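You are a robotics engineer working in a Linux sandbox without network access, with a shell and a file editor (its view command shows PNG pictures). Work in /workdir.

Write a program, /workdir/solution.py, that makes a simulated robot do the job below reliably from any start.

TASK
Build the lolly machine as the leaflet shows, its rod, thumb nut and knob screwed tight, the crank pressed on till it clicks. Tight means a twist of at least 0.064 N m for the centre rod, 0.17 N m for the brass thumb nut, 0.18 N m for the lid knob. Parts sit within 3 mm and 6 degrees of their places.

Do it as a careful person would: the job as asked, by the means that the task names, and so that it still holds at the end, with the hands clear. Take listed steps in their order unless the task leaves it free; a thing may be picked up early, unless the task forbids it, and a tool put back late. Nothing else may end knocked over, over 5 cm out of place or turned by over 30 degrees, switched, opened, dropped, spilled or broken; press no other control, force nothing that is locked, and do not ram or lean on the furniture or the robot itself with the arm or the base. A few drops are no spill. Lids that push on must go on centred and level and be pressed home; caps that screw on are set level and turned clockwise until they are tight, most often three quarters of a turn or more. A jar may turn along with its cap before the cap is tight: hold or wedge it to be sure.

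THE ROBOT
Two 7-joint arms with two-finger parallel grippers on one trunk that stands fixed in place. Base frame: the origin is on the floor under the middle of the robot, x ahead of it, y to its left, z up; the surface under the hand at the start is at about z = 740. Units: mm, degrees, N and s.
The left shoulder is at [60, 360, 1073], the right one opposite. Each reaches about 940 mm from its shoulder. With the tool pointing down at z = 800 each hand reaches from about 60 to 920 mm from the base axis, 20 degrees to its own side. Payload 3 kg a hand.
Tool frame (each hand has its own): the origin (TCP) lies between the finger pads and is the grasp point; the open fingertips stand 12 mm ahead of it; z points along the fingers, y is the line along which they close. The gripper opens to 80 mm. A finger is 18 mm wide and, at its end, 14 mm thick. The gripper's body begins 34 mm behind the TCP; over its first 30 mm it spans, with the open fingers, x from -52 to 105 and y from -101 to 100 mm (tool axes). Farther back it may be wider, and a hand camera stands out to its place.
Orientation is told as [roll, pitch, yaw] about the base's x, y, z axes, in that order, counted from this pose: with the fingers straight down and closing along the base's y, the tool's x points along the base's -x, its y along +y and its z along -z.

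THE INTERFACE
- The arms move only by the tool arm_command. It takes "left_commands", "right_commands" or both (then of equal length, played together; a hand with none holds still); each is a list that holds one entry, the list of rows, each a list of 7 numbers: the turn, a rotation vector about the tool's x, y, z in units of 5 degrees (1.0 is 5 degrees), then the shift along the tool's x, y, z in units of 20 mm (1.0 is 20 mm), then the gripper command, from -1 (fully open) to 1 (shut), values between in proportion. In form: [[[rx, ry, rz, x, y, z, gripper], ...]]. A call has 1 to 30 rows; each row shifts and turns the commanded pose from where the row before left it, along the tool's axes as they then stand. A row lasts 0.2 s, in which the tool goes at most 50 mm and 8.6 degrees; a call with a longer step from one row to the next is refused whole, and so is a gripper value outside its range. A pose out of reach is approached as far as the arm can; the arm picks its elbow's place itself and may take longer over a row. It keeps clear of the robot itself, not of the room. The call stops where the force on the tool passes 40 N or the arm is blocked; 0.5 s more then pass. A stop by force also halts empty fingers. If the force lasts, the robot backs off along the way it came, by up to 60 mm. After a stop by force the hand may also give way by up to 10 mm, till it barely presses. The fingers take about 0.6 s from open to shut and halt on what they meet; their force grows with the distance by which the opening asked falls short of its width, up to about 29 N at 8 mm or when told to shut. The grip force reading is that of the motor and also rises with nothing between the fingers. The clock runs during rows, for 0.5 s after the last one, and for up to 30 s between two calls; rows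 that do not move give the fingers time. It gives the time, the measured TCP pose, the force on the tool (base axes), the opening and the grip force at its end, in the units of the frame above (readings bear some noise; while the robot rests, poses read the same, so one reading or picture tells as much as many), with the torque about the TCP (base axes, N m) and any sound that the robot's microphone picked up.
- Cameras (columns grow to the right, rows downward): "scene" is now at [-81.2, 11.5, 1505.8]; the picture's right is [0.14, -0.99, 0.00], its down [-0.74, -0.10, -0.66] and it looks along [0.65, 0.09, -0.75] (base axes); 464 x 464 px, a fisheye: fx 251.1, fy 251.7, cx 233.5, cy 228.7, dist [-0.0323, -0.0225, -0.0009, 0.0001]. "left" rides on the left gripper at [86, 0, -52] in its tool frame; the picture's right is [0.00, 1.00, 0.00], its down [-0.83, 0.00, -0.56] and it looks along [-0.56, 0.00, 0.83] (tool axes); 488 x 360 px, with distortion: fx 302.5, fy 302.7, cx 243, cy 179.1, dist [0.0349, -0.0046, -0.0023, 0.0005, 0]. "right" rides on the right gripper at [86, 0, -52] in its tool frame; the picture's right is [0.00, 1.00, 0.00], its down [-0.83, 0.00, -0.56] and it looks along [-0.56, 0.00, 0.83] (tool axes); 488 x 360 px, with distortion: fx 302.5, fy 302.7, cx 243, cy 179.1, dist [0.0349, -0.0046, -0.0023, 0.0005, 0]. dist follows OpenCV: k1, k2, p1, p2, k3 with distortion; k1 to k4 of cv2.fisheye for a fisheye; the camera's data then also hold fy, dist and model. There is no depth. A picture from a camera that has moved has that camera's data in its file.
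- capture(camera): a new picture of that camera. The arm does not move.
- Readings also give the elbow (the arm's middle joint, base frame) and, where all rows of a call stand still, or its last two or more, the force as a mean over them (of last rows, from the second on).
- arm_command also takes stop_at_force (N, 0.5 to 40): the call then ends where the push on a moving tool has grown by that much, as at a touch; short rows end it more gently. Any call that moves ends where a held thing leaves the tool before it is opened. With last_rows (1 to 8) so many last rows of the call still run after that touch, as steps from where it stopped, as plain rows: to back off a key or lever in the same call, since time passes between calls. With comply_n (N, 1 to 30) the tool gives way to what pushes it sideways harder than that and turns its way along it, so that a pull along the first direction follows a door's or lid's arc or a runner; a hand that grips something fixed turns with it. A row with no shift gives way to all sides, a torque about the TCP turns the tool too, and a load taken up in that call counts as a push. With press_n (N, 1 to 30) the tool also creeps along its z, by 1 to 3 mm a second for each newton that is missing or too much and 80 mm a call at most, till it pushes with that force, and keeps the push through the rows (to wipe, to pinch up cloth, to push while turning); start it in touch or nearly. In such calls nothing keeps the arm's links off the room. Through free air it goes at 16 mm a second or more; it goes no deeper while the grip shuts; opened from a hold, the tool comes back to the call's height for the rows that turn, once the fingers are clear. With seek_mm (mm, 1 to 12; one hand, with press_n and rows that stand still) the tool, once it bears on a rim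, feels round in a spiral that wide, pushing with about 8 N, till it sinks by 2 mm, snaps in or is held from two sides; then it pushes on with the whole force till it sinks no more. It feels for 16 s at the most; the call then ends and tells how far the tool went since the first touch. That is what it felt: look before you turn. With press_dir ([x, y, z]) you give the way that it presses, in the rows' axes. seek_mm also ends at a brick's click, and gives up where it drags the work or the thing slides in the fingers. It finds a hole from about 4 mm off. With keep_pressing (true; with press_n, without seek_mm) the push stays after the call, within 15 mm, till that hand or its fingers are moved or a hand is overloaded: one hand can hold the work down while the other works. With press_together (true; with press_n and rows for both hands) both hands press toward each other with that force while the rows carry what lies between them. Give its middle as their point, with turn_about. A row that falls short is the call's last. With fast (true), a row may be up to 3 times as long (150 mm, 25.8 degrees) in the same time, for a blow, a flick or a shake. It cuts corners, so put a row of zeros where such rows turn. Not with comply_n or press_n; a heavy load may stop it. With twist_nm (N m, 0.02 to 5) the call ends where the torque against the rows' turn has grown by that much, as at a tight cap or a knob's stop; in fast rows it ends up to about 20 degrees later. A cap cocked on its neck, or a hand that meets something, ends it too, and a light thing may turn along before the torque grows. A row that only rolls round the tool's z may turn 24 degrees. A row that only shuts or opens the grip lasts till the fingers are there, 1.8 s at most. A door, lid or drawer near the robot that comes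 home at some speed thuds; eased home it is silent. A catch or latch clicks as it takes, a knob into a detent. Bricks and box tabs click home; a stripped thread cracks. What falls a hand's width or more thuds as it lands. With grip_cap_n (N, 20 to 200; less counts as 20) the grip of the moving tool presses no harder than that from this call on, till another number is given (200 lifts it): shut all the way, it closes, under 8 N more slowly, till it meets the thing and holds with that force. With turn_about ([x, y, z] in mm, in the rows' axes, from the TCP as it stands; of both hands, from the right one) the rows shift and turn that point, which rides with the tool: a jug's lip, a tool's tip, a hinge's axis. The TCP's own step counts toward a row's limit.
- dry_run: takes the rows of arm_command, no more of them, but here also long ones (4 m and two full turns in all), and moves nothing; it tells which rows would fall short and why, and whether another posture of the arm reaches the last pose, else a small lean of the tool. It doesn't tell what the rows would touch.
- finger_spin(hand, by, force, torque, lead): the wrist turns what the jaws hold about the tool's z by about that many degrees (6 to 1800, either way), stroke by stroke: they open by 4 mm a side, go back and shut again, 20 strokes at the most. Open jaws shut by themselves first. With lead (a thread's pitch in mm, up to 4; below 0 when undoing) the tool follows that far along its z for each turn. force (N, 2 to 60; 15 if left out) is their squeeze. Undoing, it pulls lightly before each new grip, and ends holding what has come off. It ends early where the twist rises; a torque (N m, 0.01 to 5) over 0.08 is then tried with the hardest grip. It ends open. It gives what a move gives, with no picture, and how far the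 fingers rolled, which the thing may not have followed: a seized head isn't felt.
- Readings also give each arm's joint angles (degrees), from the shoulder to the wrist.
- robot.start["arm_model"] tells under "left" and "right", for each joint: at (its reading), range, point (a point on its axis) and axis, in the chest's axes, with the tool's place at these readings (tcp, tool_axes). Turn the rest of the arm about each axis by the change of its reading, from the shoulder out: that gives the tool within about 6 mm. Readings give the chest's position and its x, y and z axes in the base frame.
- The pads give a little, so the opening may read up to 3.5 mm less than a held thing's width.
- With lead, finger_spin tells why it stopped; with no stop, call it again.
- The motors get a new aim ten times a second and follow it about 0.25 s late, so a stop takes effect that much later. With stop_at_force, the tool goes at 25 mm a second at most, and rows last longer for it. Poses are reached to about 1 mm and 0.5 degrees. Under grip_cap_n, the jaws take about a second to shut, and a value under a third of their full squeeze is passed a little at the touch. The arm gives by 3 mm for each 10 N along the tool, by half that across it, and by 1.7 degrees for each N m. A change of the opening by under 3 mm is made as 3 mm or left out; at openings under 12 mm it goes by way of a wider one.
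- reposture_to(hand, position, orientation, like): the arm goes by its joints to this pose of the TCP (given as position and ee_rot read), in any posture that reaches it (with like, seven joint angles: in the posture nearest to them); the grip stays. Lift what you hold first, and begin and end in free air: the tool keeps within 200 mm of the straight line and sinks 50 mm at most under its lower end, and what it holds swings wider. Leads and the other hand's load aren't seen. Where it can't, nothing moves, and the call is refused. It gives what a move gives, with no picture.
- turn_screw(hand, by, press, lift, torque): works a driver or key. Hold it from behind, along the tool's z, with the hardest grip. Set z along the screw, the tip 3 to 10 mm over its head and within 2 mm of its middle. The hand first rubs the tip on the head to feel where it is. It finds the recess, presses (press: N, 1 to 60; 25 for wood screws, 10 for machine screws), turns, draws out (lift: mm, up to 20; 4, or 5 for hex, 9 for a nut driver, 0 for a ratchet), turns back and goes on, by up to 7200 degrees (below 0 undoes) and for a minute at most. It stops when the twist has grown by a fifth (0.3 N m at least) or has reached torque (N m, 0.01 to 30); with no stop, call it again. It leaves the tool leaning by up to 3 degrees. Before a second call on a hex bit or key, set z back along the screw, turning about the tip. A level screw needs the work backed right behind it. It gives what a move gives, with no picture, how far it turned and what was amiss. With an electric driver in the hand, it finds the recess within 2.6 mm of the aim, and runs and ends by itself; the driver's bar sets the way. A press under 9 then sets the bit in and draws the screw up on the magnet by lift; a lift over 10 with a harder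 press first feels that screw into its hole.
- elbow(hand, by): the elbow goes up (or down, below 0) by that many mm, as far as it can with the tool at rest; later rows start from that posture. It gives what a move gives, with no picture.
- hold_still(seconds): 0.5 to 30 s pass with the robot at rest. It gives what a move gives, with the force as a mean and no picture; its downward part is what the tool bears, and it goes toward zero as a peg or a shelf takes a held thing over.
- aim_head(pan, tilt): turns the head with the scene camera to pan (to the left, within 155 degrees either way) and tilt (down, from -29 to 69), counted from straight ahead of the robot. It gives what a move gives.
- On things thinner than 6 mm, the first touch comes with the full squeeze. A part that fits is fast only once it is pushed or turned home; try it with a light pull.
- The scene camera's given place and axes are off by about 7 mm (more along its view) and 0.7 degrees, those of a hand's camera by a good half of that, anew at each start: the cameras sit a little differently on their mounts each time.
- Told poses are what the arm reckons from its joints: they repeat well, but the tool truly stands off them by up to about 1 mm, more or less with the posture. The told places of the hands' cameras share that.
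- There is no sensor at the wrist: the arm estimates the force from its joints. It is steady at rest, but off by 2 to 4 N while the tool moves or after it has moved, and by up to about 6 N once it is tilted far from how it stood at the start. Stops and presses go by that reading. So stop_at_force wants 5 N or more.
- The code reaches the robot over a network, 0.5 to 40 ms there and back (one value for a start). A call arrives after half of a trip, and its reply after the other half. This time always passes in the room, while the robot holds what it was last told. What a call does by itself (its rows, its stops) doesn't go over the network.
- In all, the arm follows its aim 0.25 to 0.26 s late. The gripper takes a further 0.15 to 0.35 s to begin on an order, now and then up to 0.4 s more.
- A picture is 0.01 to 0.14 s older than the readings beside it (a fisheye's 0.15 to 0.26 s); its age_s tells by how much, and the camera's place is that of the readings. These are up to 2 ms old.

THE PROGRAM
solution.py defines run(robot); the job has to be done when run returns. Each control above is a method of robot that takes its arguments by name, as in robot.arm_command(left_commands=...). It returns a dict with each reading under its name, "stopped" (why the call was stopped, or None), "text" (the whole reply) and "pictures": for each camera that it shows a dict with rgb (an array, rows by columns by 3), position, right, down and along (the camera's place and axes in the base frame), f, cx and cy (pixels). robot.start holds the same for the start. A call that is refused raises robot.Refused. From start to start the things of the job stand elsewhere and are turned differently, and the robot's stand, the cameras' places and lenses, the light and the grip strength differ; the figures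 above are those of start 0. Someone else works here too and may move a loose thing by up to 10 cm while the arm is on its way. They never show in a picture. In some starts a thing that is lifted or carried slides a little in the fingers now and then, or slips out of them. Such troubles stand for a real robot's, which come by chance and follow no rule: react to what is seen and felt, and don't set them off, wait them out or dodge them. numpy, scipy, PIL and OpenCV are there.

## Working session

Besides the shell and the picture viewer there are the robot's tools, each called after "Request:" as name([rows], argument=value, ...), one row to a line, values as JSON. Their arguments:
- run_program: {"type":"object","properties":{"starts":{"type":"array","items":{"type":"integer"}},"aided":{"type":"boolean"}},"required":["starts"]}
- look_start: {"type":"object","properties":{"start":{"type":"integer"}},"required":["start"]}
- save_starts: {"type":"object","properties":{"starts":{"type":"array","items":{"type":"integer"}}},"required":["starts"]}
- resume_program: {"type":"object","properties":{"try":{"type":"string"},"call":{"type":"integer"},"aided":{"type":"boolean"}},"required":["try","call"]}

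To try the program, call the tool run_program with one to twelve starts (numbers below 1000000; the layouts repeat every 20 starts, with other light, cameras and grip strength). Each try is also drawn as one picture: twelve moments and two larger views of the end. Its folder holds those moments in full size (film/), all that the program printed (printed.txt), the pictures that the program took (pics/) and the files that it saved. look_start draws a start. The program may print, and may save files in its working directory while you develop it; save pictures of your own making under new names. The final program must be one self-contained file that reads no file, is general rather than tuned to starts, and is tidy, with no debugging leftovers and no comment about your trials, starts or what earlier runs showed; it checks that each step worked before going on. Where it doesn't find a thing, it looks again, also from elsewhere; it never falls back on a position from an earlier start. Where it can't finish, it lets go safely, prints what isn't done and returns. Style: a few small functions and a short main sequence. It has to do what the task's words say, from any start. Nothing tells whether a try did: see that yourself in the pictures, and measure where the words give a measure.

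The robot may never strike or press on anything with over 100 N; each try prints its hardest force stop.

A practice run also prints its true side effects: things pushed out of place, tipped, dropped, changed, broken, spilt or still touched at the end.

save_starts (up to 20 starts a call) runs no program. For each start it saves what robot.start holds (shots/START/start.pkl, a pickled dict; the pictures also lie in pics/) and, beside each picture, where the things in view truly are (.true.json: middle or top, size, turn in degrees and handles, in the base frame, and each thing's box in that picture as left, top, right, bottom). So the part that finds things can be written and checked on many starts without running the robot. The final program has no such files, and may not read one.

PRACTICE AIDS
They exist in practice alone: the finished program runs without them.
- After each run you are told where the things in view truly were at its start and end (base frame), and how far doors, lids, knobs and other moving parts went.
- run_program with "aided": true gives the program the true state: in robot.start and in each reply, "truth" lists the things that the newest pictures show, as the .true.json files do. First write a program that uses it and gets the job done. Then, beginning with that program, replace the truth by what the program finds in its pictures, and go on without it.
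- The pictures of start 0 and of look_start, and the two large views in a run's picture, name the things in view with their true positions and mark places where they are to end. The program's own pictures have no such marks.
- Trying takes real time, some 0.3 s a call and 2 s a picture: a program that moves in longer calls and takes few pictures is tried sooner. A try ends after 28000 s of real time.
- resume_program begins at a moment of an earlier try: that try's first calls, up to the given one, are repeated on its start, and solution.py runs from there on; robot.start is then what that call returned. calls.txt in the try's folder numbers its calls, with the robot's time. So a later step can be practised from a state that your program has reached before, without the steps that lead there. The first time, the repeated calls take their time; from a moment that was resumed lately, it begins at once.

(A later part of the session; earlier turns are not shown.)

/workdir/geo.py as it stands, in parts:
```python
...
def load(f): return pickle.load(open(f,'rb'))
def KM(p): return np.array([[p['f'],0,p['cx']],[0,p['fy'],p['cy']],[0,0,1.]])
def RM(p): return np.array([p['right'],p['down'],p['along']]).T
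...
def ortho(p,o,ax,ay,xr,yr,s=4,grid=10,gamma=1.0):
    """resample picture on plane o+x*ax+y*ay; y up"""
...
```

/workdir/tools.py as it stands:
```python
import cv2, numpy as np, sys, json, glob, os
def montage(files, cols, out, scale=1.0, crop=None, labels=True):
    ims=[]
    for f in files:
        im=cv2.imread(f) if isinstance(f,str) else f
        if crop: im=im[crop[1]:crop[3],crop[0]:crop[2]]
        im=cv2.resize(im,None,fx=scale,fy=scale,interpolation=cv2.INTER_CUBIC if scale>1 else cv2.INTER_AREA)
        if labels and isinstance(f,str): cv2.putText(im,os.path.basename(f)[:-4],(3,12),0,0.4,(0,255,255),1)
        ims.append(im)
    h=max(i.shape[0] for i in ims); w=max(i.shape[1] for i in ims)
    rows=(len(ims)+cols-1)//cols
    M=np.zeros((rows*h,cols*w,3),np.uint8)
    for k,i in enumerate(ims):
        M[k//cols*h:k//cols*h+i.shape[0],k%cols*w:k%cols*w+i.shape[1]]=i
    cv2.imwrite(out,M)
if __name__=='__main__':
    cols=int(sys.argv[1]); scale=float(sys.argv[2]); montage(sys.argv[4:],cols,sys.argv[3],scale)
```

View /workdir/tmp/m.png

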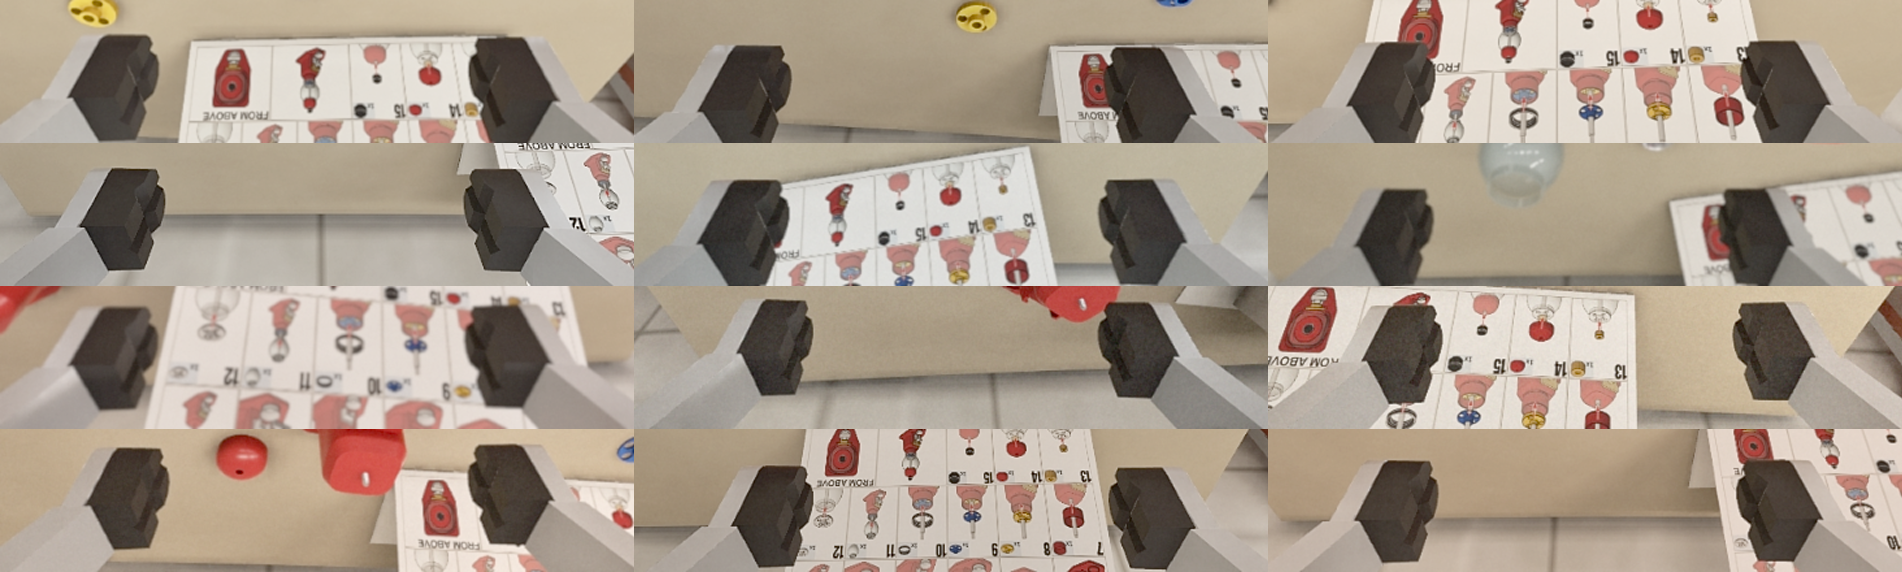

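View /workdir/tmp/m1.png

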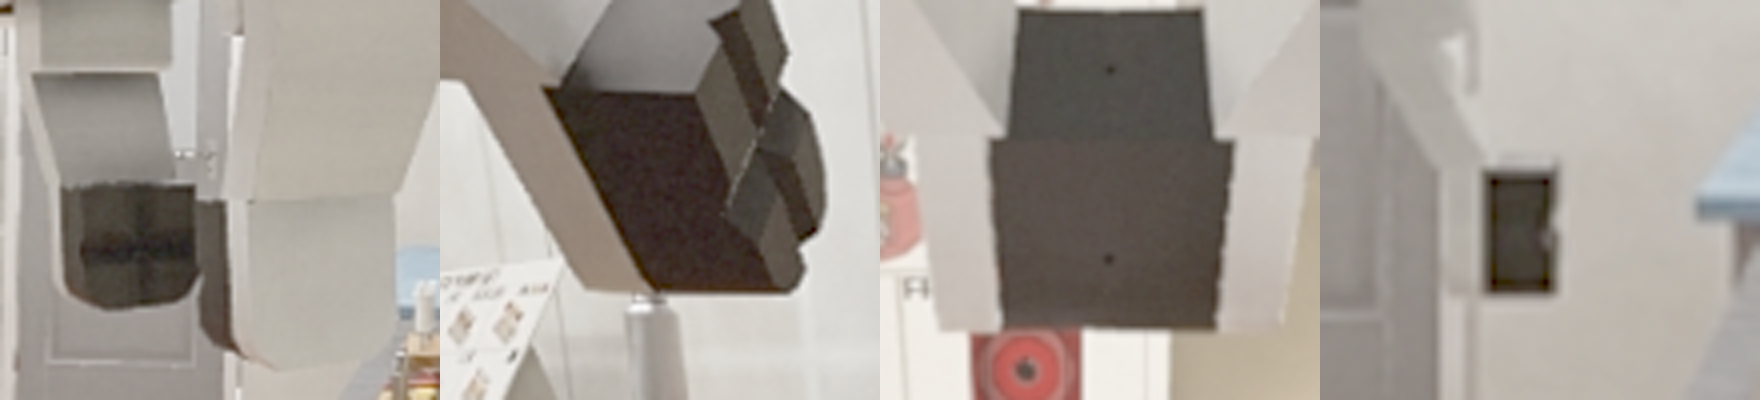

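```bash
cd /workdir; python3 - <<'E'
from geo import *; import glob,os
np.set_printoptions(suppress=True,linewidth=150)
CAMR=np.array([[0,1,0],[-0.8275,0,-0.5615],[-0.5615,0,0.8275]]).T
for f in sorted(glob.glob('runs/004_start0/*.pkl'))[::2]:
    d=load(f); p=d['pic']; t,R=d['pose']
    o=R.T@(p['position']-t); 
    print(f"{os.path.basename(f):20s}",np.round(o,1),np.round(R@(o-[86,0,-52]),1),np.round(Rot.from_matrix(R.T@RM(p)@CAMR.T).as_rotvec(degrees=True),2))
E
```

```text
body_15_32.pkl       [ 86.3  -1.3 -52.2] [ 0.4 -1.3 -0. ] [-0.   -0.05  0.02]
body_30_32.pkl       [ 86.3  -1.1 -52.3] [ 0.3 -1.1  0.2] [ 0.02 -0.04 -0.04]
body_45_75.pkl       [ 86.3  -1.2 -52.1] [ 1.1 -0.7  0.1] [ 0.01 -0.07  0.02]
body_90_32.pkl       [ 86.5  -1.3 -52.2] [ 0.4 -1.2  0.4] [ 0.03  0.   -0.06]
bowl_50_0.pkl        [ 85.5  -0.1 -52.9] [ 0.4 -0.1  1. ] [ 0.04 -0.05 -0.05]
chute_35_-90.pkl     [ 85.4  -0.2 -53.4] [-0.2 -0.1  1.5] [-0.01 -0.02 -0.04]
chute_60_-140.pkl    [ 85.5   0.1 -53.1] [-0.4 -0.5  1.1] [ 0.02 -0.1  -0.02]
coin_30_0.pkl        [ 85.4  -0.  -53.5] [-0.1 -0.   1.7] [ 0.01 -0.01  0.01]
coin_55_0.pkl        [ 85.5  -0.2 -53.5] [ 0.5 -0.2  1.5] [-0.01 -0.03 -0.01]
crank_35_80.pkl      [ 86.5  -1.5 -52.1] [ 1.3 -0.8 -0.1] [-0.07 -0.07 -0.  ]
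crank_90_0.pkl       [ 86.3  -1.4 -52.3] [ 0.6 -1.4  0.1] [-0.02 -0.03 -0.01]
dish_50_0.pkl        [ 85.5  -0.2 -53.4] [ 0.4 -0.2  1.5] [-0.01  0.01 -0.05]
globe_25_0.pkl       [ 86.2  -1.5 -52.3] [-0.3 -1.5  0.1] [-0.05  0.02 -0.04]
globe_90_0.pkl       [ 86.2  -1.5 -52.1] [-0.2 -1.5  0.2] [ 0.05 -0.   -0.02]
guard_50_-60.pkl     [ 85.6  -0.1 -53.3] [ 0.  -0.3  1.3] [ 0.01 -0.1  -0.03]
knob_35_30.pkl       [ 86.2  -1.4 -52.3] [ 0.5 -1.4  0.2] [-0.03 -0.    0.01]
knob_90_0.pkl        [ 86.2  -1.3 -52.5] [ 0.1 -1.3  0.5] [ 0.09 -0.06 -0.04]
lid_50_0.pkl         [ 86.3  -1.4 -52.1] [-0.3 -1.4  0.1] [-0.03 -0.07 -0.01]
nut_35_80.pkl        [ 86.3  -1.4 -52.6] [ 1.3 -0.7  0.5] [-0.05 -0.05 -0.02]
nut_90_0.pkl         [ 86.2  -1.4 -52.4] [ 0.1 -1.4  0.4] [ 0.03  0.02 -0.02]
plate_50_0.pkl       [ 86.3  -1.4 -52.3] [-0.4 -1.4  0.3] [ 0.04 -0.07 -0.06]
rod_10_0.pkl         [ 85.4   0.  -53.2] [-0.5  0.   1.3] [-0.01 -0.06 -0.03]
rotor_35_80.pkl      [ 86.3  -1.3 -52.7] [ 1.2 -0.7  0.6] [ 0.01 -0.05 -0.03]
rotor_90_0.pkl       [ 86.1  -1.3 -52.3] [ 0.9 -1.   0.1] [ 0.05 -0.01 -0.  ]
seat_50_0.pkl        [ 86.1  -1.5 -52.2] [-0.1 -1.5  0.2] [ 0.04 -0.04 -0.03]
```

```bash
cd /workdir; cat > ba0.py <<'E'
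from geo import *; import glob,os,itertools,sys
from scipy.optimize import least_squares
np.set_printoptions(suppress=True,linewidth=150,precision=2)
def corr(p,c):
    R=RM(p); q=dict(p); q['position']=p['position']+R@c[3:]
    R2=R@Rot.from_rotvec(c[:3],degrees=True).as_matrix(); q['right'],q['down'],q['along']=R2.T; return q
def tri_err(pa,pb,ra,rb):
    n=np.cross(ra,rb); b=pb-pa; nn=np.linalg.norm(n,axis=1)
    ta=np.einsum('ij,ij->i',np.cross(b,rb),n)/nn**2; tb=np.einsum('ij,ij->i',np.cross(b,ra),n)/nn**2
    return (n@b)/nn/np.sqrt(ta**2+tb**2)*302,ta,tb
if __name__=='__main__':
  out={}
  for h in('left','right'):
    P=[]
    for f in sorted(glob.glob('runs/004_start0/*.pkl')):
        d=load(f); t,R=d['pose']; o=R.T@(d['pic']['position']-t)
        if (o[1]<-0.7)==(h=='right'): P.append(d['pic'])
    s=cv2.SIFT_create(contrastThreshold=0.02); F=[]
    for p in P:
        m=np.full((360,488),255,np.uint8); m[265:,:140]=0; m[265:,350:]=0
        k,de=s.detectAndCompute(cv2.cvtColor(p['rgb'],cv2.COLOR_RGB2GRAY),m)
        uv=np.array([x.pt for x in k])-0.25
        n=cv2.undistortPoints(uv.reshape(-1,1,2),KM(p),p['dist']).reshape(-1,2)
        F.append((np.c_[n,np.ones(len(n))],de))
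    M=[]
    for i,j in itertools.combinations(range(len(P)),2):
        mm=[a for a,b in cv2.BFMatcher().knnMatch(F[i][1],F[j][1],k=2) if a.distance<0.7*b.distance]
        if len(mm)<4: continue
        a=F[i][0][[m.queryIdx for m in mm]]; b=F[j][0][[m.trainIdx for m in mm]]
        e,ta,tb=tri_err(P[i]['position'],P[j]['position'],a@RM(P[i]).T,b@RM(P[j]).T)
        ok=(abs(e)<10)&(ta>80)&(tb>80)&(ta<1500)
        if ok.sum()>=3: M.append((i,j,a[ok],b[ok]))
    def res(c):
        Q=[corr(p,c) for p in P]
        return np.concatenate([tri_err(Q[i]['position'],Q[j]['position'],a@RM(Q[i]).T,b@RM(Q[j]).T)[0] for i,j,a,b in M])
    r=least_squares(res,np.zeros(6),loss='soft_l1',f_scale=1); r=least_squares(res,r.x,loss='cauchy',f_scale=0.4)
    print(h,len(P),len(M),len(r.fun),r.x,'med',np.median(abs(res(np.zeros(6)))),np.median(abs(r.fun)),np.sqrt(np.diag(np.linalg.inv(r.jac.T@r.jac)))*0.4)
    out[h]=r.x
  pickle.dump(out,open('tmp/cal0.pkl','wb'))
E
python3 ba0.py
```

```text
left 19 35 436 [-0.   -0.06 -0.18  0.85 -1.65  2.21] med 0.2755824305774466 0.2175589244878821 [0.07 0.06 0.04 0.4  0.36 0.42]
right 31 71 579 [-0.06 -0.4  -0.04  2.16 -3.02  3.26] med 0.5582735072440536 0.34272829097775054 [0.03 0.04 0.04 0.31 0.4  0.4 ]
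```

```bash
cd /workdir; cat > meas.py <<'E'
from geo import *; from ba0 import corr; from tools import montage
C=load('tmp/cal0.pkl')
def pic(n,d='runs/004_start0/'):
    x=load(d+n+'.pkl'); t,R=x['pose']; o=R.T@(x['pic']['position']-t)
    return corr(x['pic'],C['right' if o[1]<-0.7 else 'left'])
def fr(yaw): return Rot.from_euler('z',yaw,degrees=True).as_matrix().T
def cat(ims,out,cols=3): montage(ims,cols,out,1)
E
python3 - <<'E'
from meas import *
ex,ey,ez=fr(-58); o=np.array([476,20,740.])+27*ey
a=ortho(pic('body_90_32'),o+ez*8,ex,ey,(-65,65),(-120,-30),5,gamma=0.6)
b=ortho(pic('body_90_32'),o+ez*88,ex,ey,(-65,65),(-80,10),5,gamma=0.6)
c=ortho(pic('body_90_32'),o+ez*107,ex,ey,(-65,65),(-45,45),5,gamma=0.6)
d=ortho(pic('body_15_32'),o-ey*58,ex,ez,(-65,65),(0,125),5,gamma=0.6)
e=ortho(pic('body_25_122'),o+ex*31,ey,ez,(-90,40),(0,125),5,gamma=0.6)
f=ortho(pic('body_15_32'),o,ex,ez,(-65,65),(0,125),5,gamma=0.6)
cv2.imwrite('tmp/m.png',np.vstack([np.hstack([a,b,c]),np.hstack([d,e,f])]))
E
```

```text
(no output)
```

View /workdir/tmp/m.png

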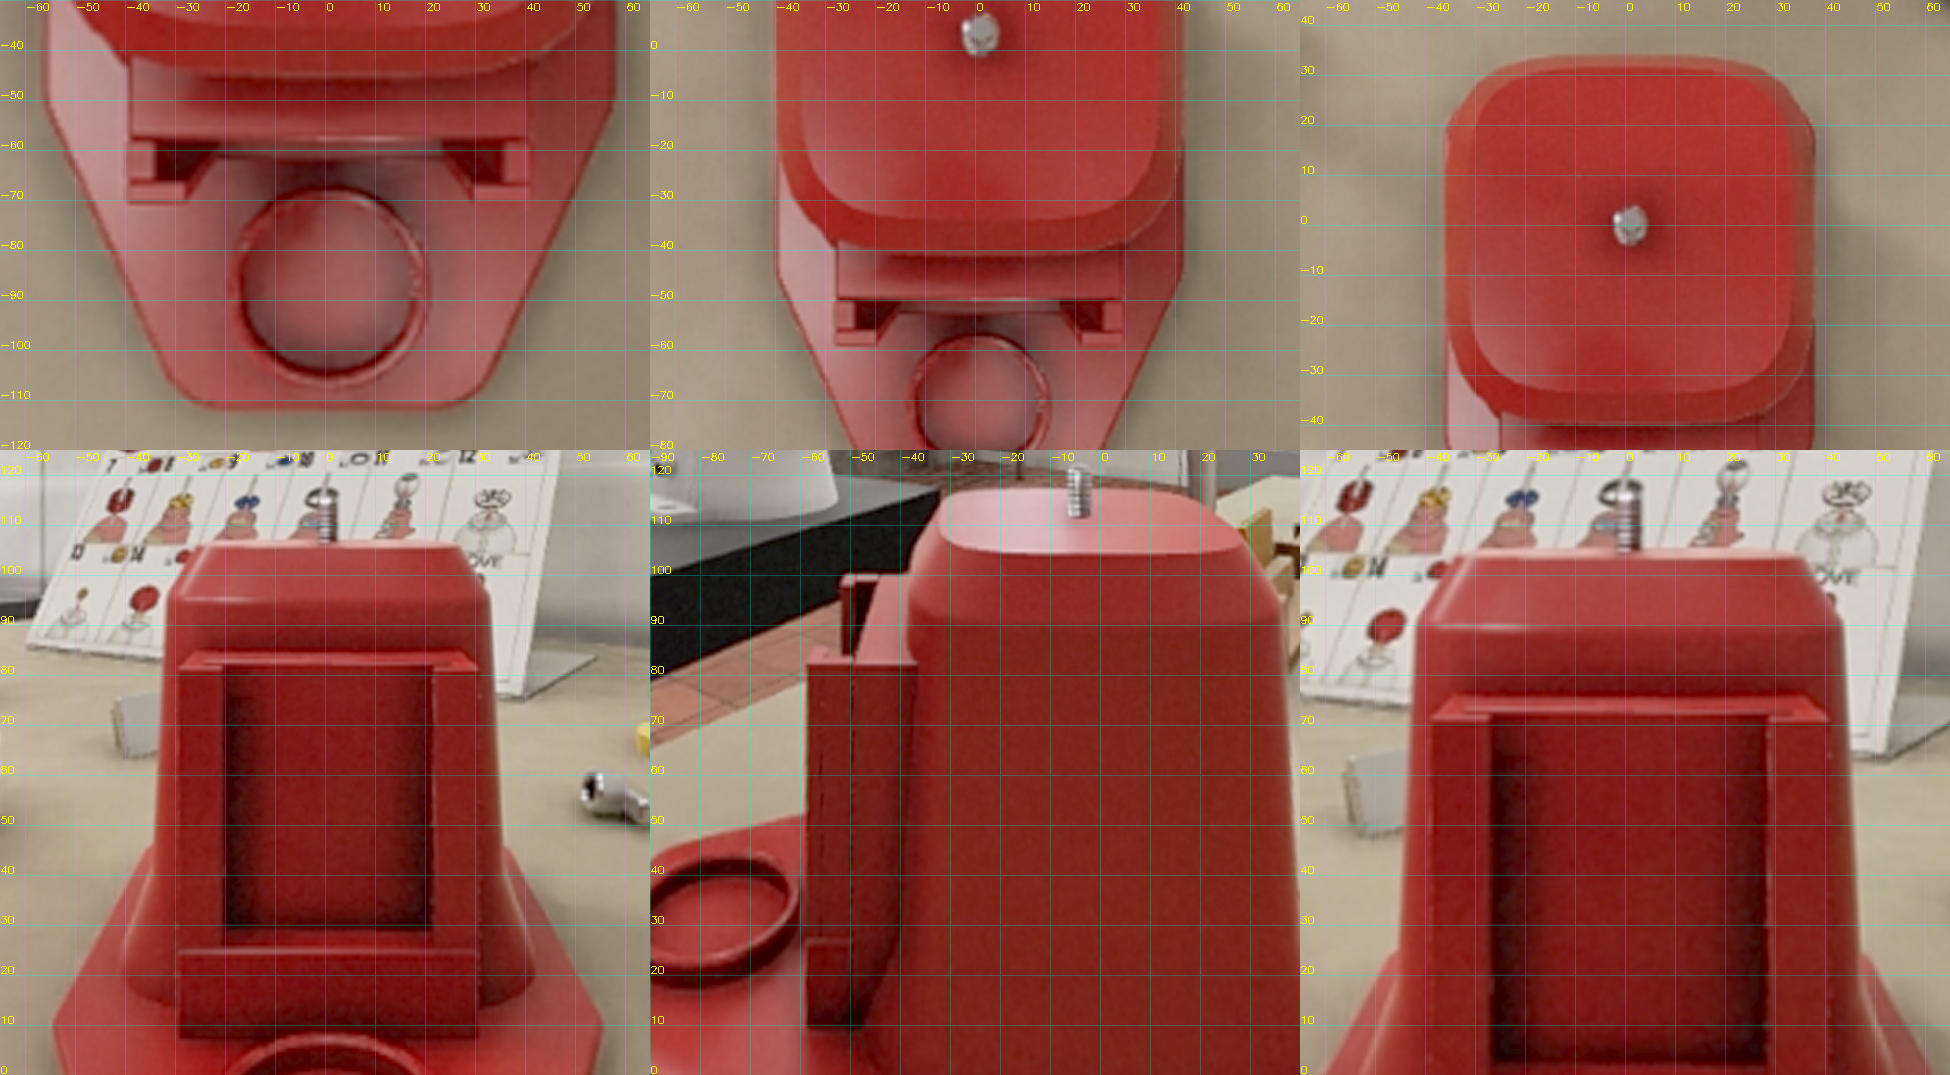

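```bash
cd /workdir
mkdir -p src; cat > src/a_head.py <<'E'
"""Builds the lolly machine with two arms.

Poses are 4x4 matrices in the base frame, in mm. Parts are found by colour, then measured by fitting the
edges of their models to hand-camera pictures: on the table before each grip, in the fingers before each
insertion, and in the machine afterwards.
"""
import itertools

import cv2
import numpy as np
from scipy.spatial.transform import Rotation

TABLE = 740.0
UP = np.array([0.0, 0.0, 1.0])


# ---------------------------------------------------------------- poses

def unit(v):
    return v / np.maximum(np.linalg.norm(v, axis=-1, keepdims=True), 1e-9)


def shift(x=0.0, y=0.0, z=0.0):
    pose = np.eye(4)
    pose[:3, 3] = x, y, z
    return pose


def turn(x=0.0, y=0.0, z=0.0):
    """The turn by a rotation vector in degrees."""
    pose = np.eye(4)
    pose[:3, :3] = cv2.Rodrigues(np.radians([x, y, z]))[0]
    return pose


def nudge(six):
    return shift(*six[:3]) @ turn(*six[3:])


def as_six(pose):
    return np.r_[pose[:3, 3], Rotation.from_matrix(pose[:3, :3]).as_rotvec(degrees=True)]


def inv(pose):
    return np.linalg.inv(pose)


def carry(pose, points):
    return np.asarray(points, float) @ pose[:3, :3].T + pose[:3, 3]


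def yaw_of(pose):
    return np.degrees(np.arctan2(pose[1, 0], pose[0, 0]))


def wrap(angle):
    return (angle + 180) % 360 - 180


def on_table(x, y, yaw=0.0):
    return shift(x, y, TABLE) @ turn(z=yaw)


E
cat > src/b_shape.py <<'E'
# ---------------------------------------------------------------- solid models

def lathe(*profile, sides=36):
    """A solid of revolution, as rings of vertices; the (radius, height) profile runs counter-clockwise."""
    angles = (np.arange(sides) + 0.5) * 2 * np.pi / sides
    return np.array([np.c_[r * np.cos(angles), r * np.sin(angles), np.full(sides, z)] for r, z in profile])


def loft(*levels):
    """A solid through (outline, height) levels, from the bottom up; outlines run counter-clockwise."""
    rings = [np.c_[outline, np.full(len(outline), z)] for outline, z in levels]
    return np.array([np.broadcast_to(rings[0].mean(0), rings[0].shape), *rings,
                     np.broadcast_to(rings[-1].mean(0), rings[0].shape)])


def rectangle(x0, x1, y0, y1):
    return np.array([(x0, y0), (x1, y0), (x1, y1), (x0, y1)], float)


def box(x0, x1, y0, y1, z0, z1):
    return loft((rectangle(x0, x1, y0, y1), z0), (rectangle(x0, x1, y0, y1), z1))


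def squircle(half, power=4.0, sides=40):
    angles = (np.arange(sides) + 0.5) * 2 * np.pi / sides
    rays = np.c_[np.cos(angles), np.sin(angles)]
    return half * rays / (np.abs(rays) ** power).sum(1, keepdims=True) ** (1 / power)


def mirrored(solid):
    return [solid, solid[:, ::-1] * (-1, 1, 1)]


class Shape:
    """A union of solids: its triangles, and points along its edges with the normals of both faces."""

    def __init__(self, *solids, spacing=2.0):
        edges, triangles = [], []
        for rings in solids:
            following = np.roll(rings, -1, 1)
            a, b, c, d = rings[:-1], following[:-1], following[1:], rings[1:]
            normal = unit(np.cross(c - a, d - b))
            first = 0 if np.allclose(rings[0], rings[-1]) else 1
            edges += [np.stack([a, b, normal, np.roll(normal, 1, 0)], -2)[first:].reshape(-1, 4, 3),
                      np.stack([a, d, normal, np.roll(normal, 1, 1)], -2).reshape(-1, 4, 3)]
            triangles += [np.stack(corners, -2).reshape(-1, 3, 3) for corners in ((a, b, c), (a, c, d))]
        edges, triangles = np.concatenate(edges), np.concatenate(triangles)
        area = np.linalg.norm(np.cross(triangles[:, 1] - triangles[:, 0], triangles[:, 2] - triangles[:, 0]), axis=1)
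        self.triangles = triangles[area > 1e-6]
        length = np.linalg.norm(edges[:, 1] - edges[:, 0], axis=1)
        flat = (edges[:, 2] * edges[:, 3]).sum(1)
        count = np.where((length > 1e-6) & (flat < 0.9999), np.maximum(np.round(length / spacing), 1), 0).astype(int)
        which = np.repeat(np.arange(len(edges)), count)
        along = (np.arange(len(which)) - np.repeat(np.cumsum(count) - count, count) + 0.5) / count[which]
        run = edges[which, 1] - edges[which, 0]
        self.points, self.tangents = edges[which, 0] + run * along[:, None], unit(run)
        self.normals, self.sharp = edges[which, 2:], flat[which] < 0.88

    def outline(self, pose, eye, blockers=()):
        """Indices of the edge points that an eye sees as a crease or a contour."""
        local = carry(inv(pose), eye)
        facing = np.einsum('nij,nj->ni', self.normals, unit(local - self.points)) > 0.02
        seen = np.flatnonzero((facing[:, 0] != facing[:, 1]) | (facing[:, 0] & self.sharp))
        lifted = carry(pose, self.points[seen] + 0.25 * unit(self.normals[seen].sum(1)))
        triangles = np.concatenate([carry(pose, self.triangles), *blockers])
        return seen[~hidden(lifted, eye, triangles)]


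def hidden(points, eye, triangles):
    """Which points lie behind one of the triangles."""
    a, b, c = np.moveaxis(triangles - eye, 1, 0).astype(np.float32)
    normal = np.cross(b - a, c - a)
    depth = (normal * a).sum(1)
    a, b, c, normal, depth = (v[depth < 0] for v in (a, b, c, normal, depth))
    rays = (points - eye).astype(np.float32)
    covered = rays @ normal.T < depth
    for p, q in ((a, b), (b, c), (c, a)):
        covered &= rays @ np.cross(p, q).T <= 0
    return covered.any(1)


E
cat > src/d_view.py <<'E'
# ---------------------------------------------------------------- pictures and edge fitting

class View:
    """A hand-camera picture with the camera's pose."""

    def __init__(self, picture, camera, blockers=()):
        self.rgb = picture['rgb']
        self.image = cv2.GaussianBlur(self.rgb.astype(np.float32), (0, 0), 0.6)
        self.focal = np.array([picture['f'], picture['fy']])
        self.centre = np.array([picture['cx'], picture['cy']])
        self.dist = np.array(picture['dist'], float)
        self.camera, self.blockers = camera, list(blockers)
        self.size = np.array(self.rgb.shape[1::-1])

    @property
    def eye(self):
        return self.camera[:3, 3]

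    def project(self, points, camera=None):
        local = carry(inv(self.camera if camera is None else camera), points)
        x, y = np.moveaxis(np.clip(local[..., :2] / np.maximum(local[..., 2:], 1e-3), -1.5, 1.5), -1, 0)
        k1, k2, p1, p2, k3 = self.dist
        rr = x * x + y * y
        scale = 1 + rr * (k1 + rr * (k2 + rr * k3))
        return np.stack([x * scale + 2 * p1 * x * y + p2 * (rr + 2 * x * x),
                         y * scale + p1 * (rr + 2 * y * y) + 2 * p2 * x * y], -1) * self.focal + self.centre

    def inside(self, pixels, margin=3):
        return ((pixels > margin) & (pixels < self.size - 1 - margin)).all(-1)

    def sample(self, image, pixels):
        return cv2.remap(image, pixels.astype(np.float32), None, cv2.INTER_LINEAR, borderMode=cv2.BORDER_REPLICATE)

    def edge_points(self, shape, pose, blockers=()):
        """The visible edge points of a shape: indices, pixels and normals in the picture."""
        seen = shape.outline(pose, self.eye, [*self.blockers, *blockers])
        pixels = self.project(carry(pose, shape.points[seen]))
        run = self.project(carry(pose, shape.points[seen] + 0.1 * shape.tangents[seen])) - pixels
        keep = self.inside(pixels)
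        return seen[keep], pixels[keep], unit(run[keep, ::-1] * (1, -1))

    def contrast(self, pixels, normals, reach):
        """The strength of the picture's edges at half-pixel steps along each normal."""
        steps = np.arange(-2 * reach - 2, 2 * reach + 3) / 2
        line = pixels[:, None] + steps[:, None] * normals[:, None]
        aside = (normals[:, ::-1] * (1, -1))[:, None]
        profile = sum(self.sample(self.image, line + k * aside) for k in (-1.2, 0, 1.2)) / 3
        return np.linalg.norm(profile[:, 2:] - profile[:, :-2], axis=2), steps[1:-1]

    def nearest_edges(self, pixels, normals, reach):
        """For each point the offset along its normal to the likeliest edge, and a weight from 0 to 1."""
        strength, steps = self.contrast(pixels, normals, reach)
        before, here, after = strength[:, :-2], strength[:, 1:-1], strength[:, 2:]
        weight = np.where((here >= before) & (here > after), here ** 2 / (here ** 2 + 7.0 ** 2), 0)
        best = (weight * here ** 0.3 * np.exp(-(steps[1:-1] / reach) ** 2)).argmax(1)
        before, here, after, weight = (v[np.arange(len(best)), best] for v in (before, here, after, weight))
        fraction = np.clip((before - after) / np.minimum(2 * (before - 2 * here + after), -1e-6), -0.5, 0.5)
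        return steps[1:-1][best] + fraction / 2, weight


def adjust(scene, spread, reaches=(5, 3, 2, 2)):
    """Least-squares fit of model edges to pictures.

    scene(parameters) lists (view, camera pose, shape, pose); spread is each parameter's prior spread about 0.
    Returns the parameters and, for each entry, the share of its edge points that lie on an edge.
    """
    spread = np.asarray(spread, float)
    values, shares = np.zeros(len(spread)), []
    for reach in reaches:
        entries, matches = scene(values), []
        for view, camera, shape, pose in entries:
            others = [carry(p, s.triangles) for v, _, s, p in entries if v is view and p is not pose]
            seen, pixels, normals = view.edge_points(shape, view.camera @ inv(camera) @ pose,
                                                     [carry(view.camera @ inv(camera), t) for t in others])
            offset, weight = view.nearest_edges(pixels, normals, reach) if len(seen) else (np.zeros(0), np.zeros(0))
            matches.append((seen, pixels + offset[:, None] * normals, normals, weight))

        def misses(trial):
            return [((view.project(carry(pose, shape.points[seen]), camera) - found) * normals).sum(1)
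                    for (view, camera, shape, pose), (seen, found, normals, _) in zip(scene(trial), matches)]

        miss, weight = np.concatenate(misses(values)), np.concatenate([m[3] for m in matches])
        slopes = np.stack([np.concatenate(misses(values + 0.01 * e)) - miss for e in np.eye(len(values))], 1) / 0.01
        step = np.zeros(len(values))
        for width in np.geomspace(reach / 2, reach / 4, 6):
            weighted = slopes.T * weight / (1 + ((miss + slopes @ step) / width) ** 2) ** 2
            step = -np.linalg.solve(weighted @ slopes + np.diag(spread ** -2), weighted @ miss + values / spread ** 2)
        values = values + step
        shares = [(m[3] * (abs(e) < 0.8)).sum() / max(len(e), 15) for m, e in zip(matches, misses(values))]
    return values, shares


def fit(views, shape, pose, spread, reaches=(5, 3, 2, 2), about=None):
    """Refines a shape's pose; spread holds the freedom of three shifts and three turns in the frame `about`."""
    about = pose if about is None else about
    free = np.flatnonzero(spread)

    def moved(values):
        six = np.zeros(6)
        six[free] = values
        return about @ nudge(six) @ inv(about) @ pose

    values, shares = adjust(lambda v: [(view, view.camera, shape, moved(v)) for view in views],
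                            np.asarray(spread)[free], reaches)
    return moved(values), float(np.mean(shares))


E
cat > dimfit.py <<'E'
# offline: fit model dimensions
import sys
exec(open('src/a_head.py').read()+open('src/b_shape.py').read()+open('src/d_view.py').read())
import meas, geo
from tools import montage
np.set_printoptions(suppress=True,linewidth=170,precision=2)
def cam(p):
    T=np.eye(4); u,_,vt=np.linalg.svd(geo.RM(p)); T[:3,:3]=u@vt; T[:3,3]=p['position']; return T
def V(n,d='runs/004_start0/'):
    p=meas.pic(n,d); return View(p,cam(p))
def overlay(view,items,scale=4,pad=12,gamma=0.7,size=None,camera=None):
    px=[]
    for i,(s,p) in enumerate(items):
        px.append(view.edge_points(s,p,[carry(q,t.triangles) for j,(t,q) in enumerate(items) if j!=i])[1])
    px=np.concatenate(px)
    if len(px)==0: px=np.array([[0,0],[487,359.]])
    lo=np.maximum(px.min(0).astype(int)-pad,0); hi=np.minimum(px.max(0).astype(int)+pad,view.size)
    if size: scale=size/max(hi-lo)
    im=view.rgb[lo[1]:hi[1],lo[0]:hi[0],::-1]; im=(255*(im/255.)**gamma).astype(np.uint8)
    im=cv2.resize(im,None,fx=scale,fy=scale,interpolation=cv2.INTER_CUBIC)
    for u in (px-lo+0.5)*scale-0.5: cv2.circle(im,(int(u[0]*16),int(u[1]*16)),14,(0,255,0),-1,cv2.LINE_AA,4)
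    return np.ascontiguousarray(im[::-1,::-1])
class Lin:
    """shape whose points depend linearly on dims (topology frozen)"""
    def __init__(s,make,d0,keys,spacing=2.0):
        import builtins
        s.base=Shape(*make(**d0),spacing=spacing); s.D=[]
        rec=[]; orig=np.repeat
        def pts(d):
            # re-sample with the base counts
            out=[]; tr=[]
            for r0,r1 in zip(make(**d0),make(**d)):
                es=[]
                for rings in (r0,r1):
                    f=np.roll(rings,-1,1); a,b,c,dd=rings[:-1],f[:-1],f[1:],rings[1:]
                    n=unit(np.cross(c-a,dd-b)); first=0 if np.allclose(r0[0],r0[-1]) else 1
                    es.append(np.concatenate([np.stack([a,b,n,np.roll(n,1,0)],-2)[first:].reshape(-1,4,3),np.stack([a,dd,n,np.roll(n,1,1)],-2).reshape(-1,4,3)]))
                e,e1=es; L=np.linalg.norm(e[:,1]-e[:,0],axis=1); fl=(e[:,2]*e[:,3]).sum(1)
                cnt=np.where((L>1e-6)&(fl<0.9999),np.maximum(np.round(L/spacing),1),0).astype(int)
                w=np.repeat(np.arange(len(e)),cnt); al=(np.arange(len(w))-np.repeat(np.cumsum(cnt)-cnt,cnt)+0.5)/cnt[w]
                out.append(e1[w,0]+(e1[w,1]-e1[w,0])*al[:,None])
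            return np.concatenate(out)
        for k in keys: s.D.append((pts({**d0,k:d0[k]+0.01})-s.base.points)/0.01)
    def at(s,v):
        import copy
        b=copy.copy(s.base); b.points=s.base.points+np.tensordot(v,np.array(s.D),1) if len(v) else b.points; return b
def dimfit(make,d0,keys,groups,rounds=3,pose_spread=(3,3,0.3,0,0,3),view_spread=0.25,reach=(4,3,2),dspread=1.5,spacing=2.0):
    """groups: list of (views,pose)"""
    d=dict(d0); poses=[g[1] for g in groups]; free=np.flatnonzero(pose_spread)
    nv=sum(len(g[0]) for g in groups)
    for it in range(rounds):
        L=Lin(make,d,keys,spacing); nk=len(keys)
        def P(v,i):
            six=np.zeros(6); six[free]=v[nk+i*len(free):nk+(i+1)*len(free)]; return poses[i]@nudge(six)
        def scene(v):
            sh=L.at(v[:nk]); out=[]; k=nk+len(groups)*len(free)
            for i,(views,_) in enumerate(groups):
                for w in views:
                    out.append((w,shift(*v[k:k+3])@w.camera,sh,P(v,i))); k+=3
            return out
        v,sh=adjust(scene,np.r_[[dspread]*nk,np.tile(np.array(pose_spread)[free],len(groups)),[view_spread/4]*(3*nv)],reach if it==0 else (2,2))
        sc=scene(v)
        for k,x in zip(keys,v): d[k]=round(d[k]+x,2)
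        poses=[P(v,i) for i in range(len(groups))]
    print({k:float(d[k]) for k in d}); print('  shares',np.array(sh),'pose',[as_six(p) for p in poses],'vshift',abs(v[-3*nv:]).max().round(2))
    return d,poses
E
cat > tmp/f1.py <<'E'
from dimfit import *
def body(top,th,sz,sh,lz,lh,fh,bz,bw,by,my,fy,fw,ft,fx,sx,rx,y0,y1,y2,sf,ry,ro,ri,rz,sr,st,pw):
    c=5
    foot=np.array([(-fw+7,fy),(fw-7,fy),(fw-2,fy+1.8),(fw+2,fy+6),(bw,my),(bw,by-10),(bw-3,by-3),(bw-10,by),(-bw+10,by),(-bw+3,by-3),(-bw,by-10),(-bw,my),(-fw-2,fy+6),(-fw+2,fy+1.8)])
    return [loft((foot,0),(foot,bz)),loft((squircle(fh,pw),bz),(squircle(lh,pw),lz),(squircle(sh,pw),sz),(squircle(th,pw),top)),
      box(-fx,fx,y0,-38,bz,ft),box(-fx,fx,y2,y0,bz,sf),*mirrored(box(sx,fx,y1,y0,sf,ft)),*mirrored(box(rx,fx,y2,y1,sf,ft)),
      carry(shift(0,ry),lathe((ri,bz),(ro,bz),(ro,rz),(ri,rz),(ri,bz))),lathe((sr,top),(sr,st),(0,st),sides=12)]
d0=dict(top=105,th=33,sz=92,sh=40,lz=24,lh=46,fh=51,bz=9,bw=58,by=58,my=-50,fy=-112,fw=30,ft=82,fx=30.5,sx=25.7,rx=21,y0=-52,y1=-57.6,y2=-60.5,sf=26,ry=-86,ro=19,ri=16.5,rz=13,sr=3,st=117,pw=4)
views=[V(n) for n in ['body_90_32','body_60_32','body_30_32','body_15_32','body_45_75','body_25_122','body_45_-10']]
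pose=on_table(476,20,-58)@shift(0,27)
d,(p,)=dimfit(body,d0,[k for k in d0],[(views,pose)])
S=Shape(*body(**d))
montage([overlay(v,[(S,p)],size=620) for v in [views[i] for i in(1,3,5)]],3,'tmp/m.png')
E
time PYTHONPATH=. python3 tmp/f1.py
```

```text
Traceback (most recent call last):
  File "/workdir/tmp/f1.py", line 1, in <module>
    from dimfit import *
  File "/workdir/dimfit.py", line 3, in <module>
    exec(open('src/a_head.py').read()+open('src/b_shape.py').read()+open('src/d_view.py').read())
    ~~~~^^^^^^^^^^^^^^^^^^^^^^^^^^^^^^^^^^^^^^^^^^^^^^^^^^^^^^^^^^^^^^^^^^^^^^^^^^^^^^^^^^^^^^^^^
  File "<string>", line 9, in <module>
ModuleNotFoundError: No module named 'cv2'

real	0m0.071s
user	0m0.056s
sys	0m0.009s
```

View /workdir/tmp/m.png

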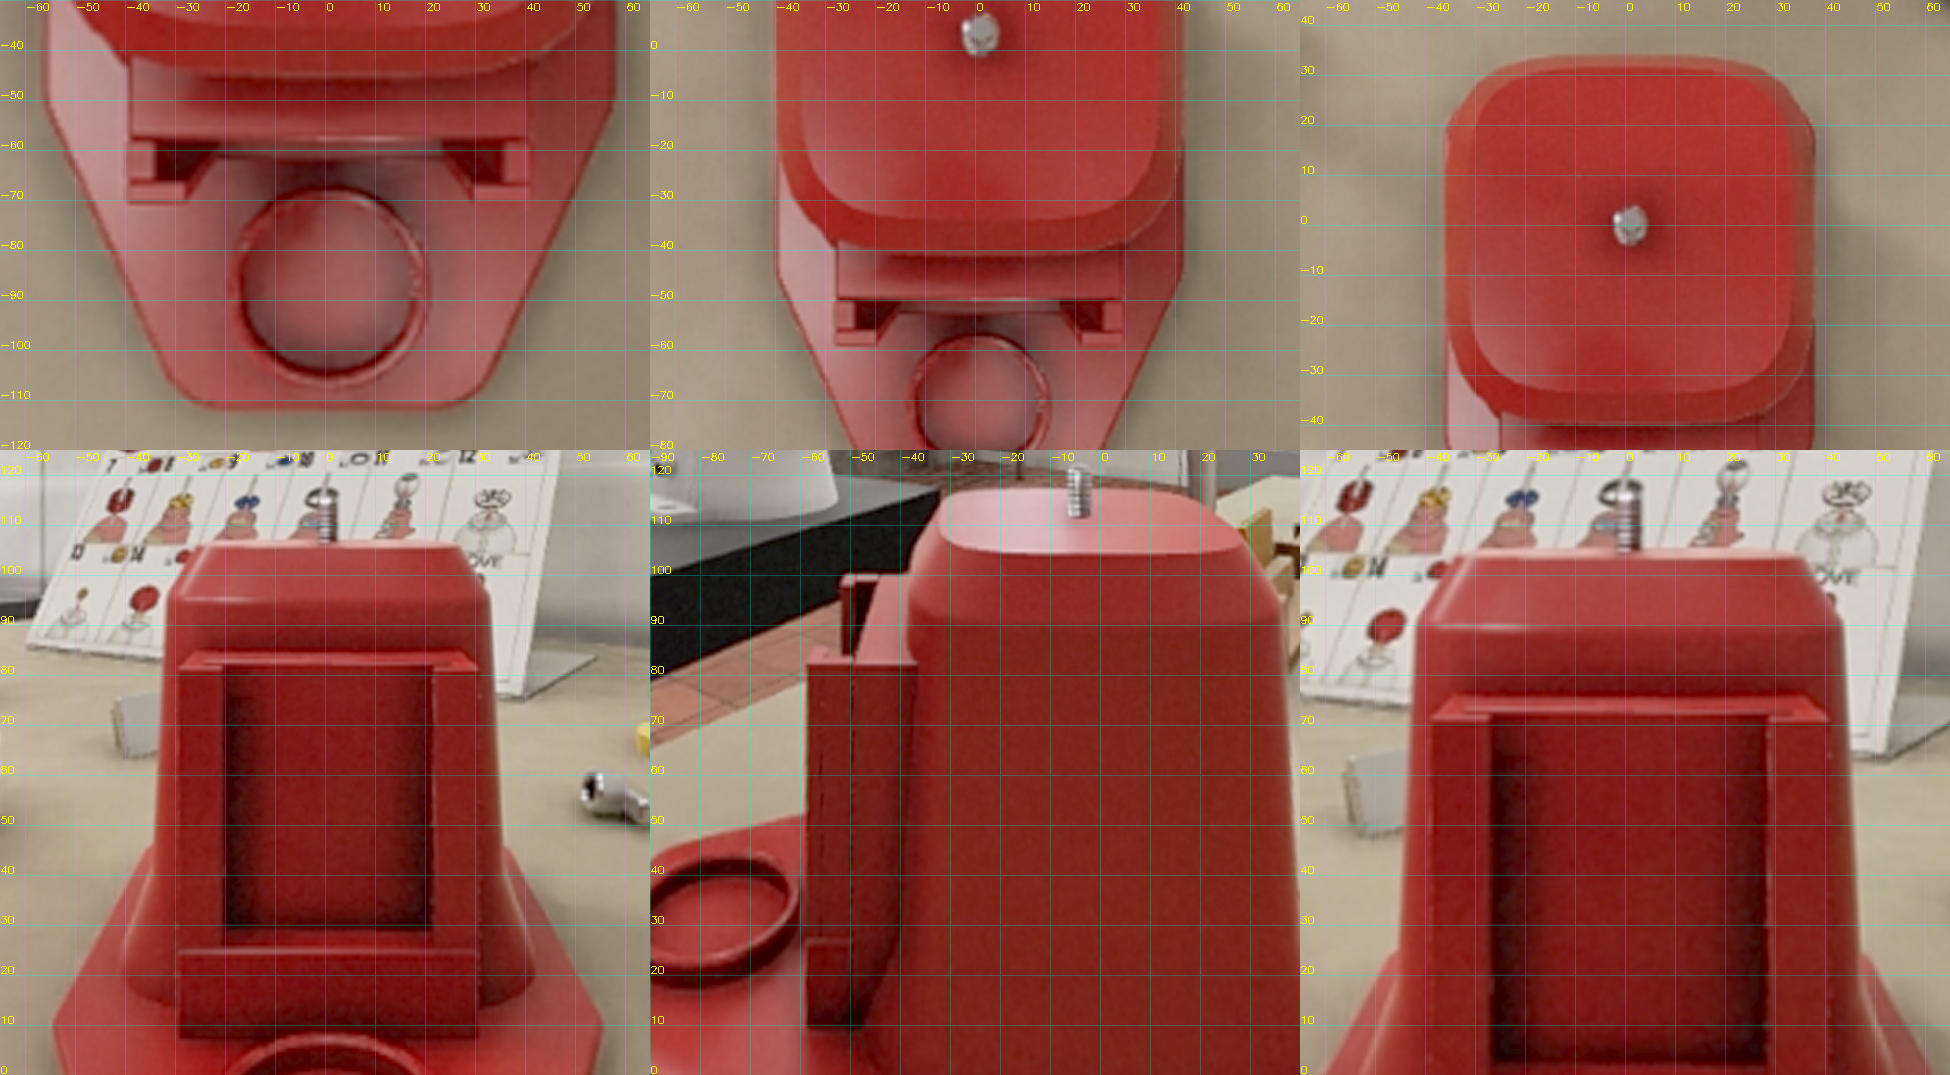

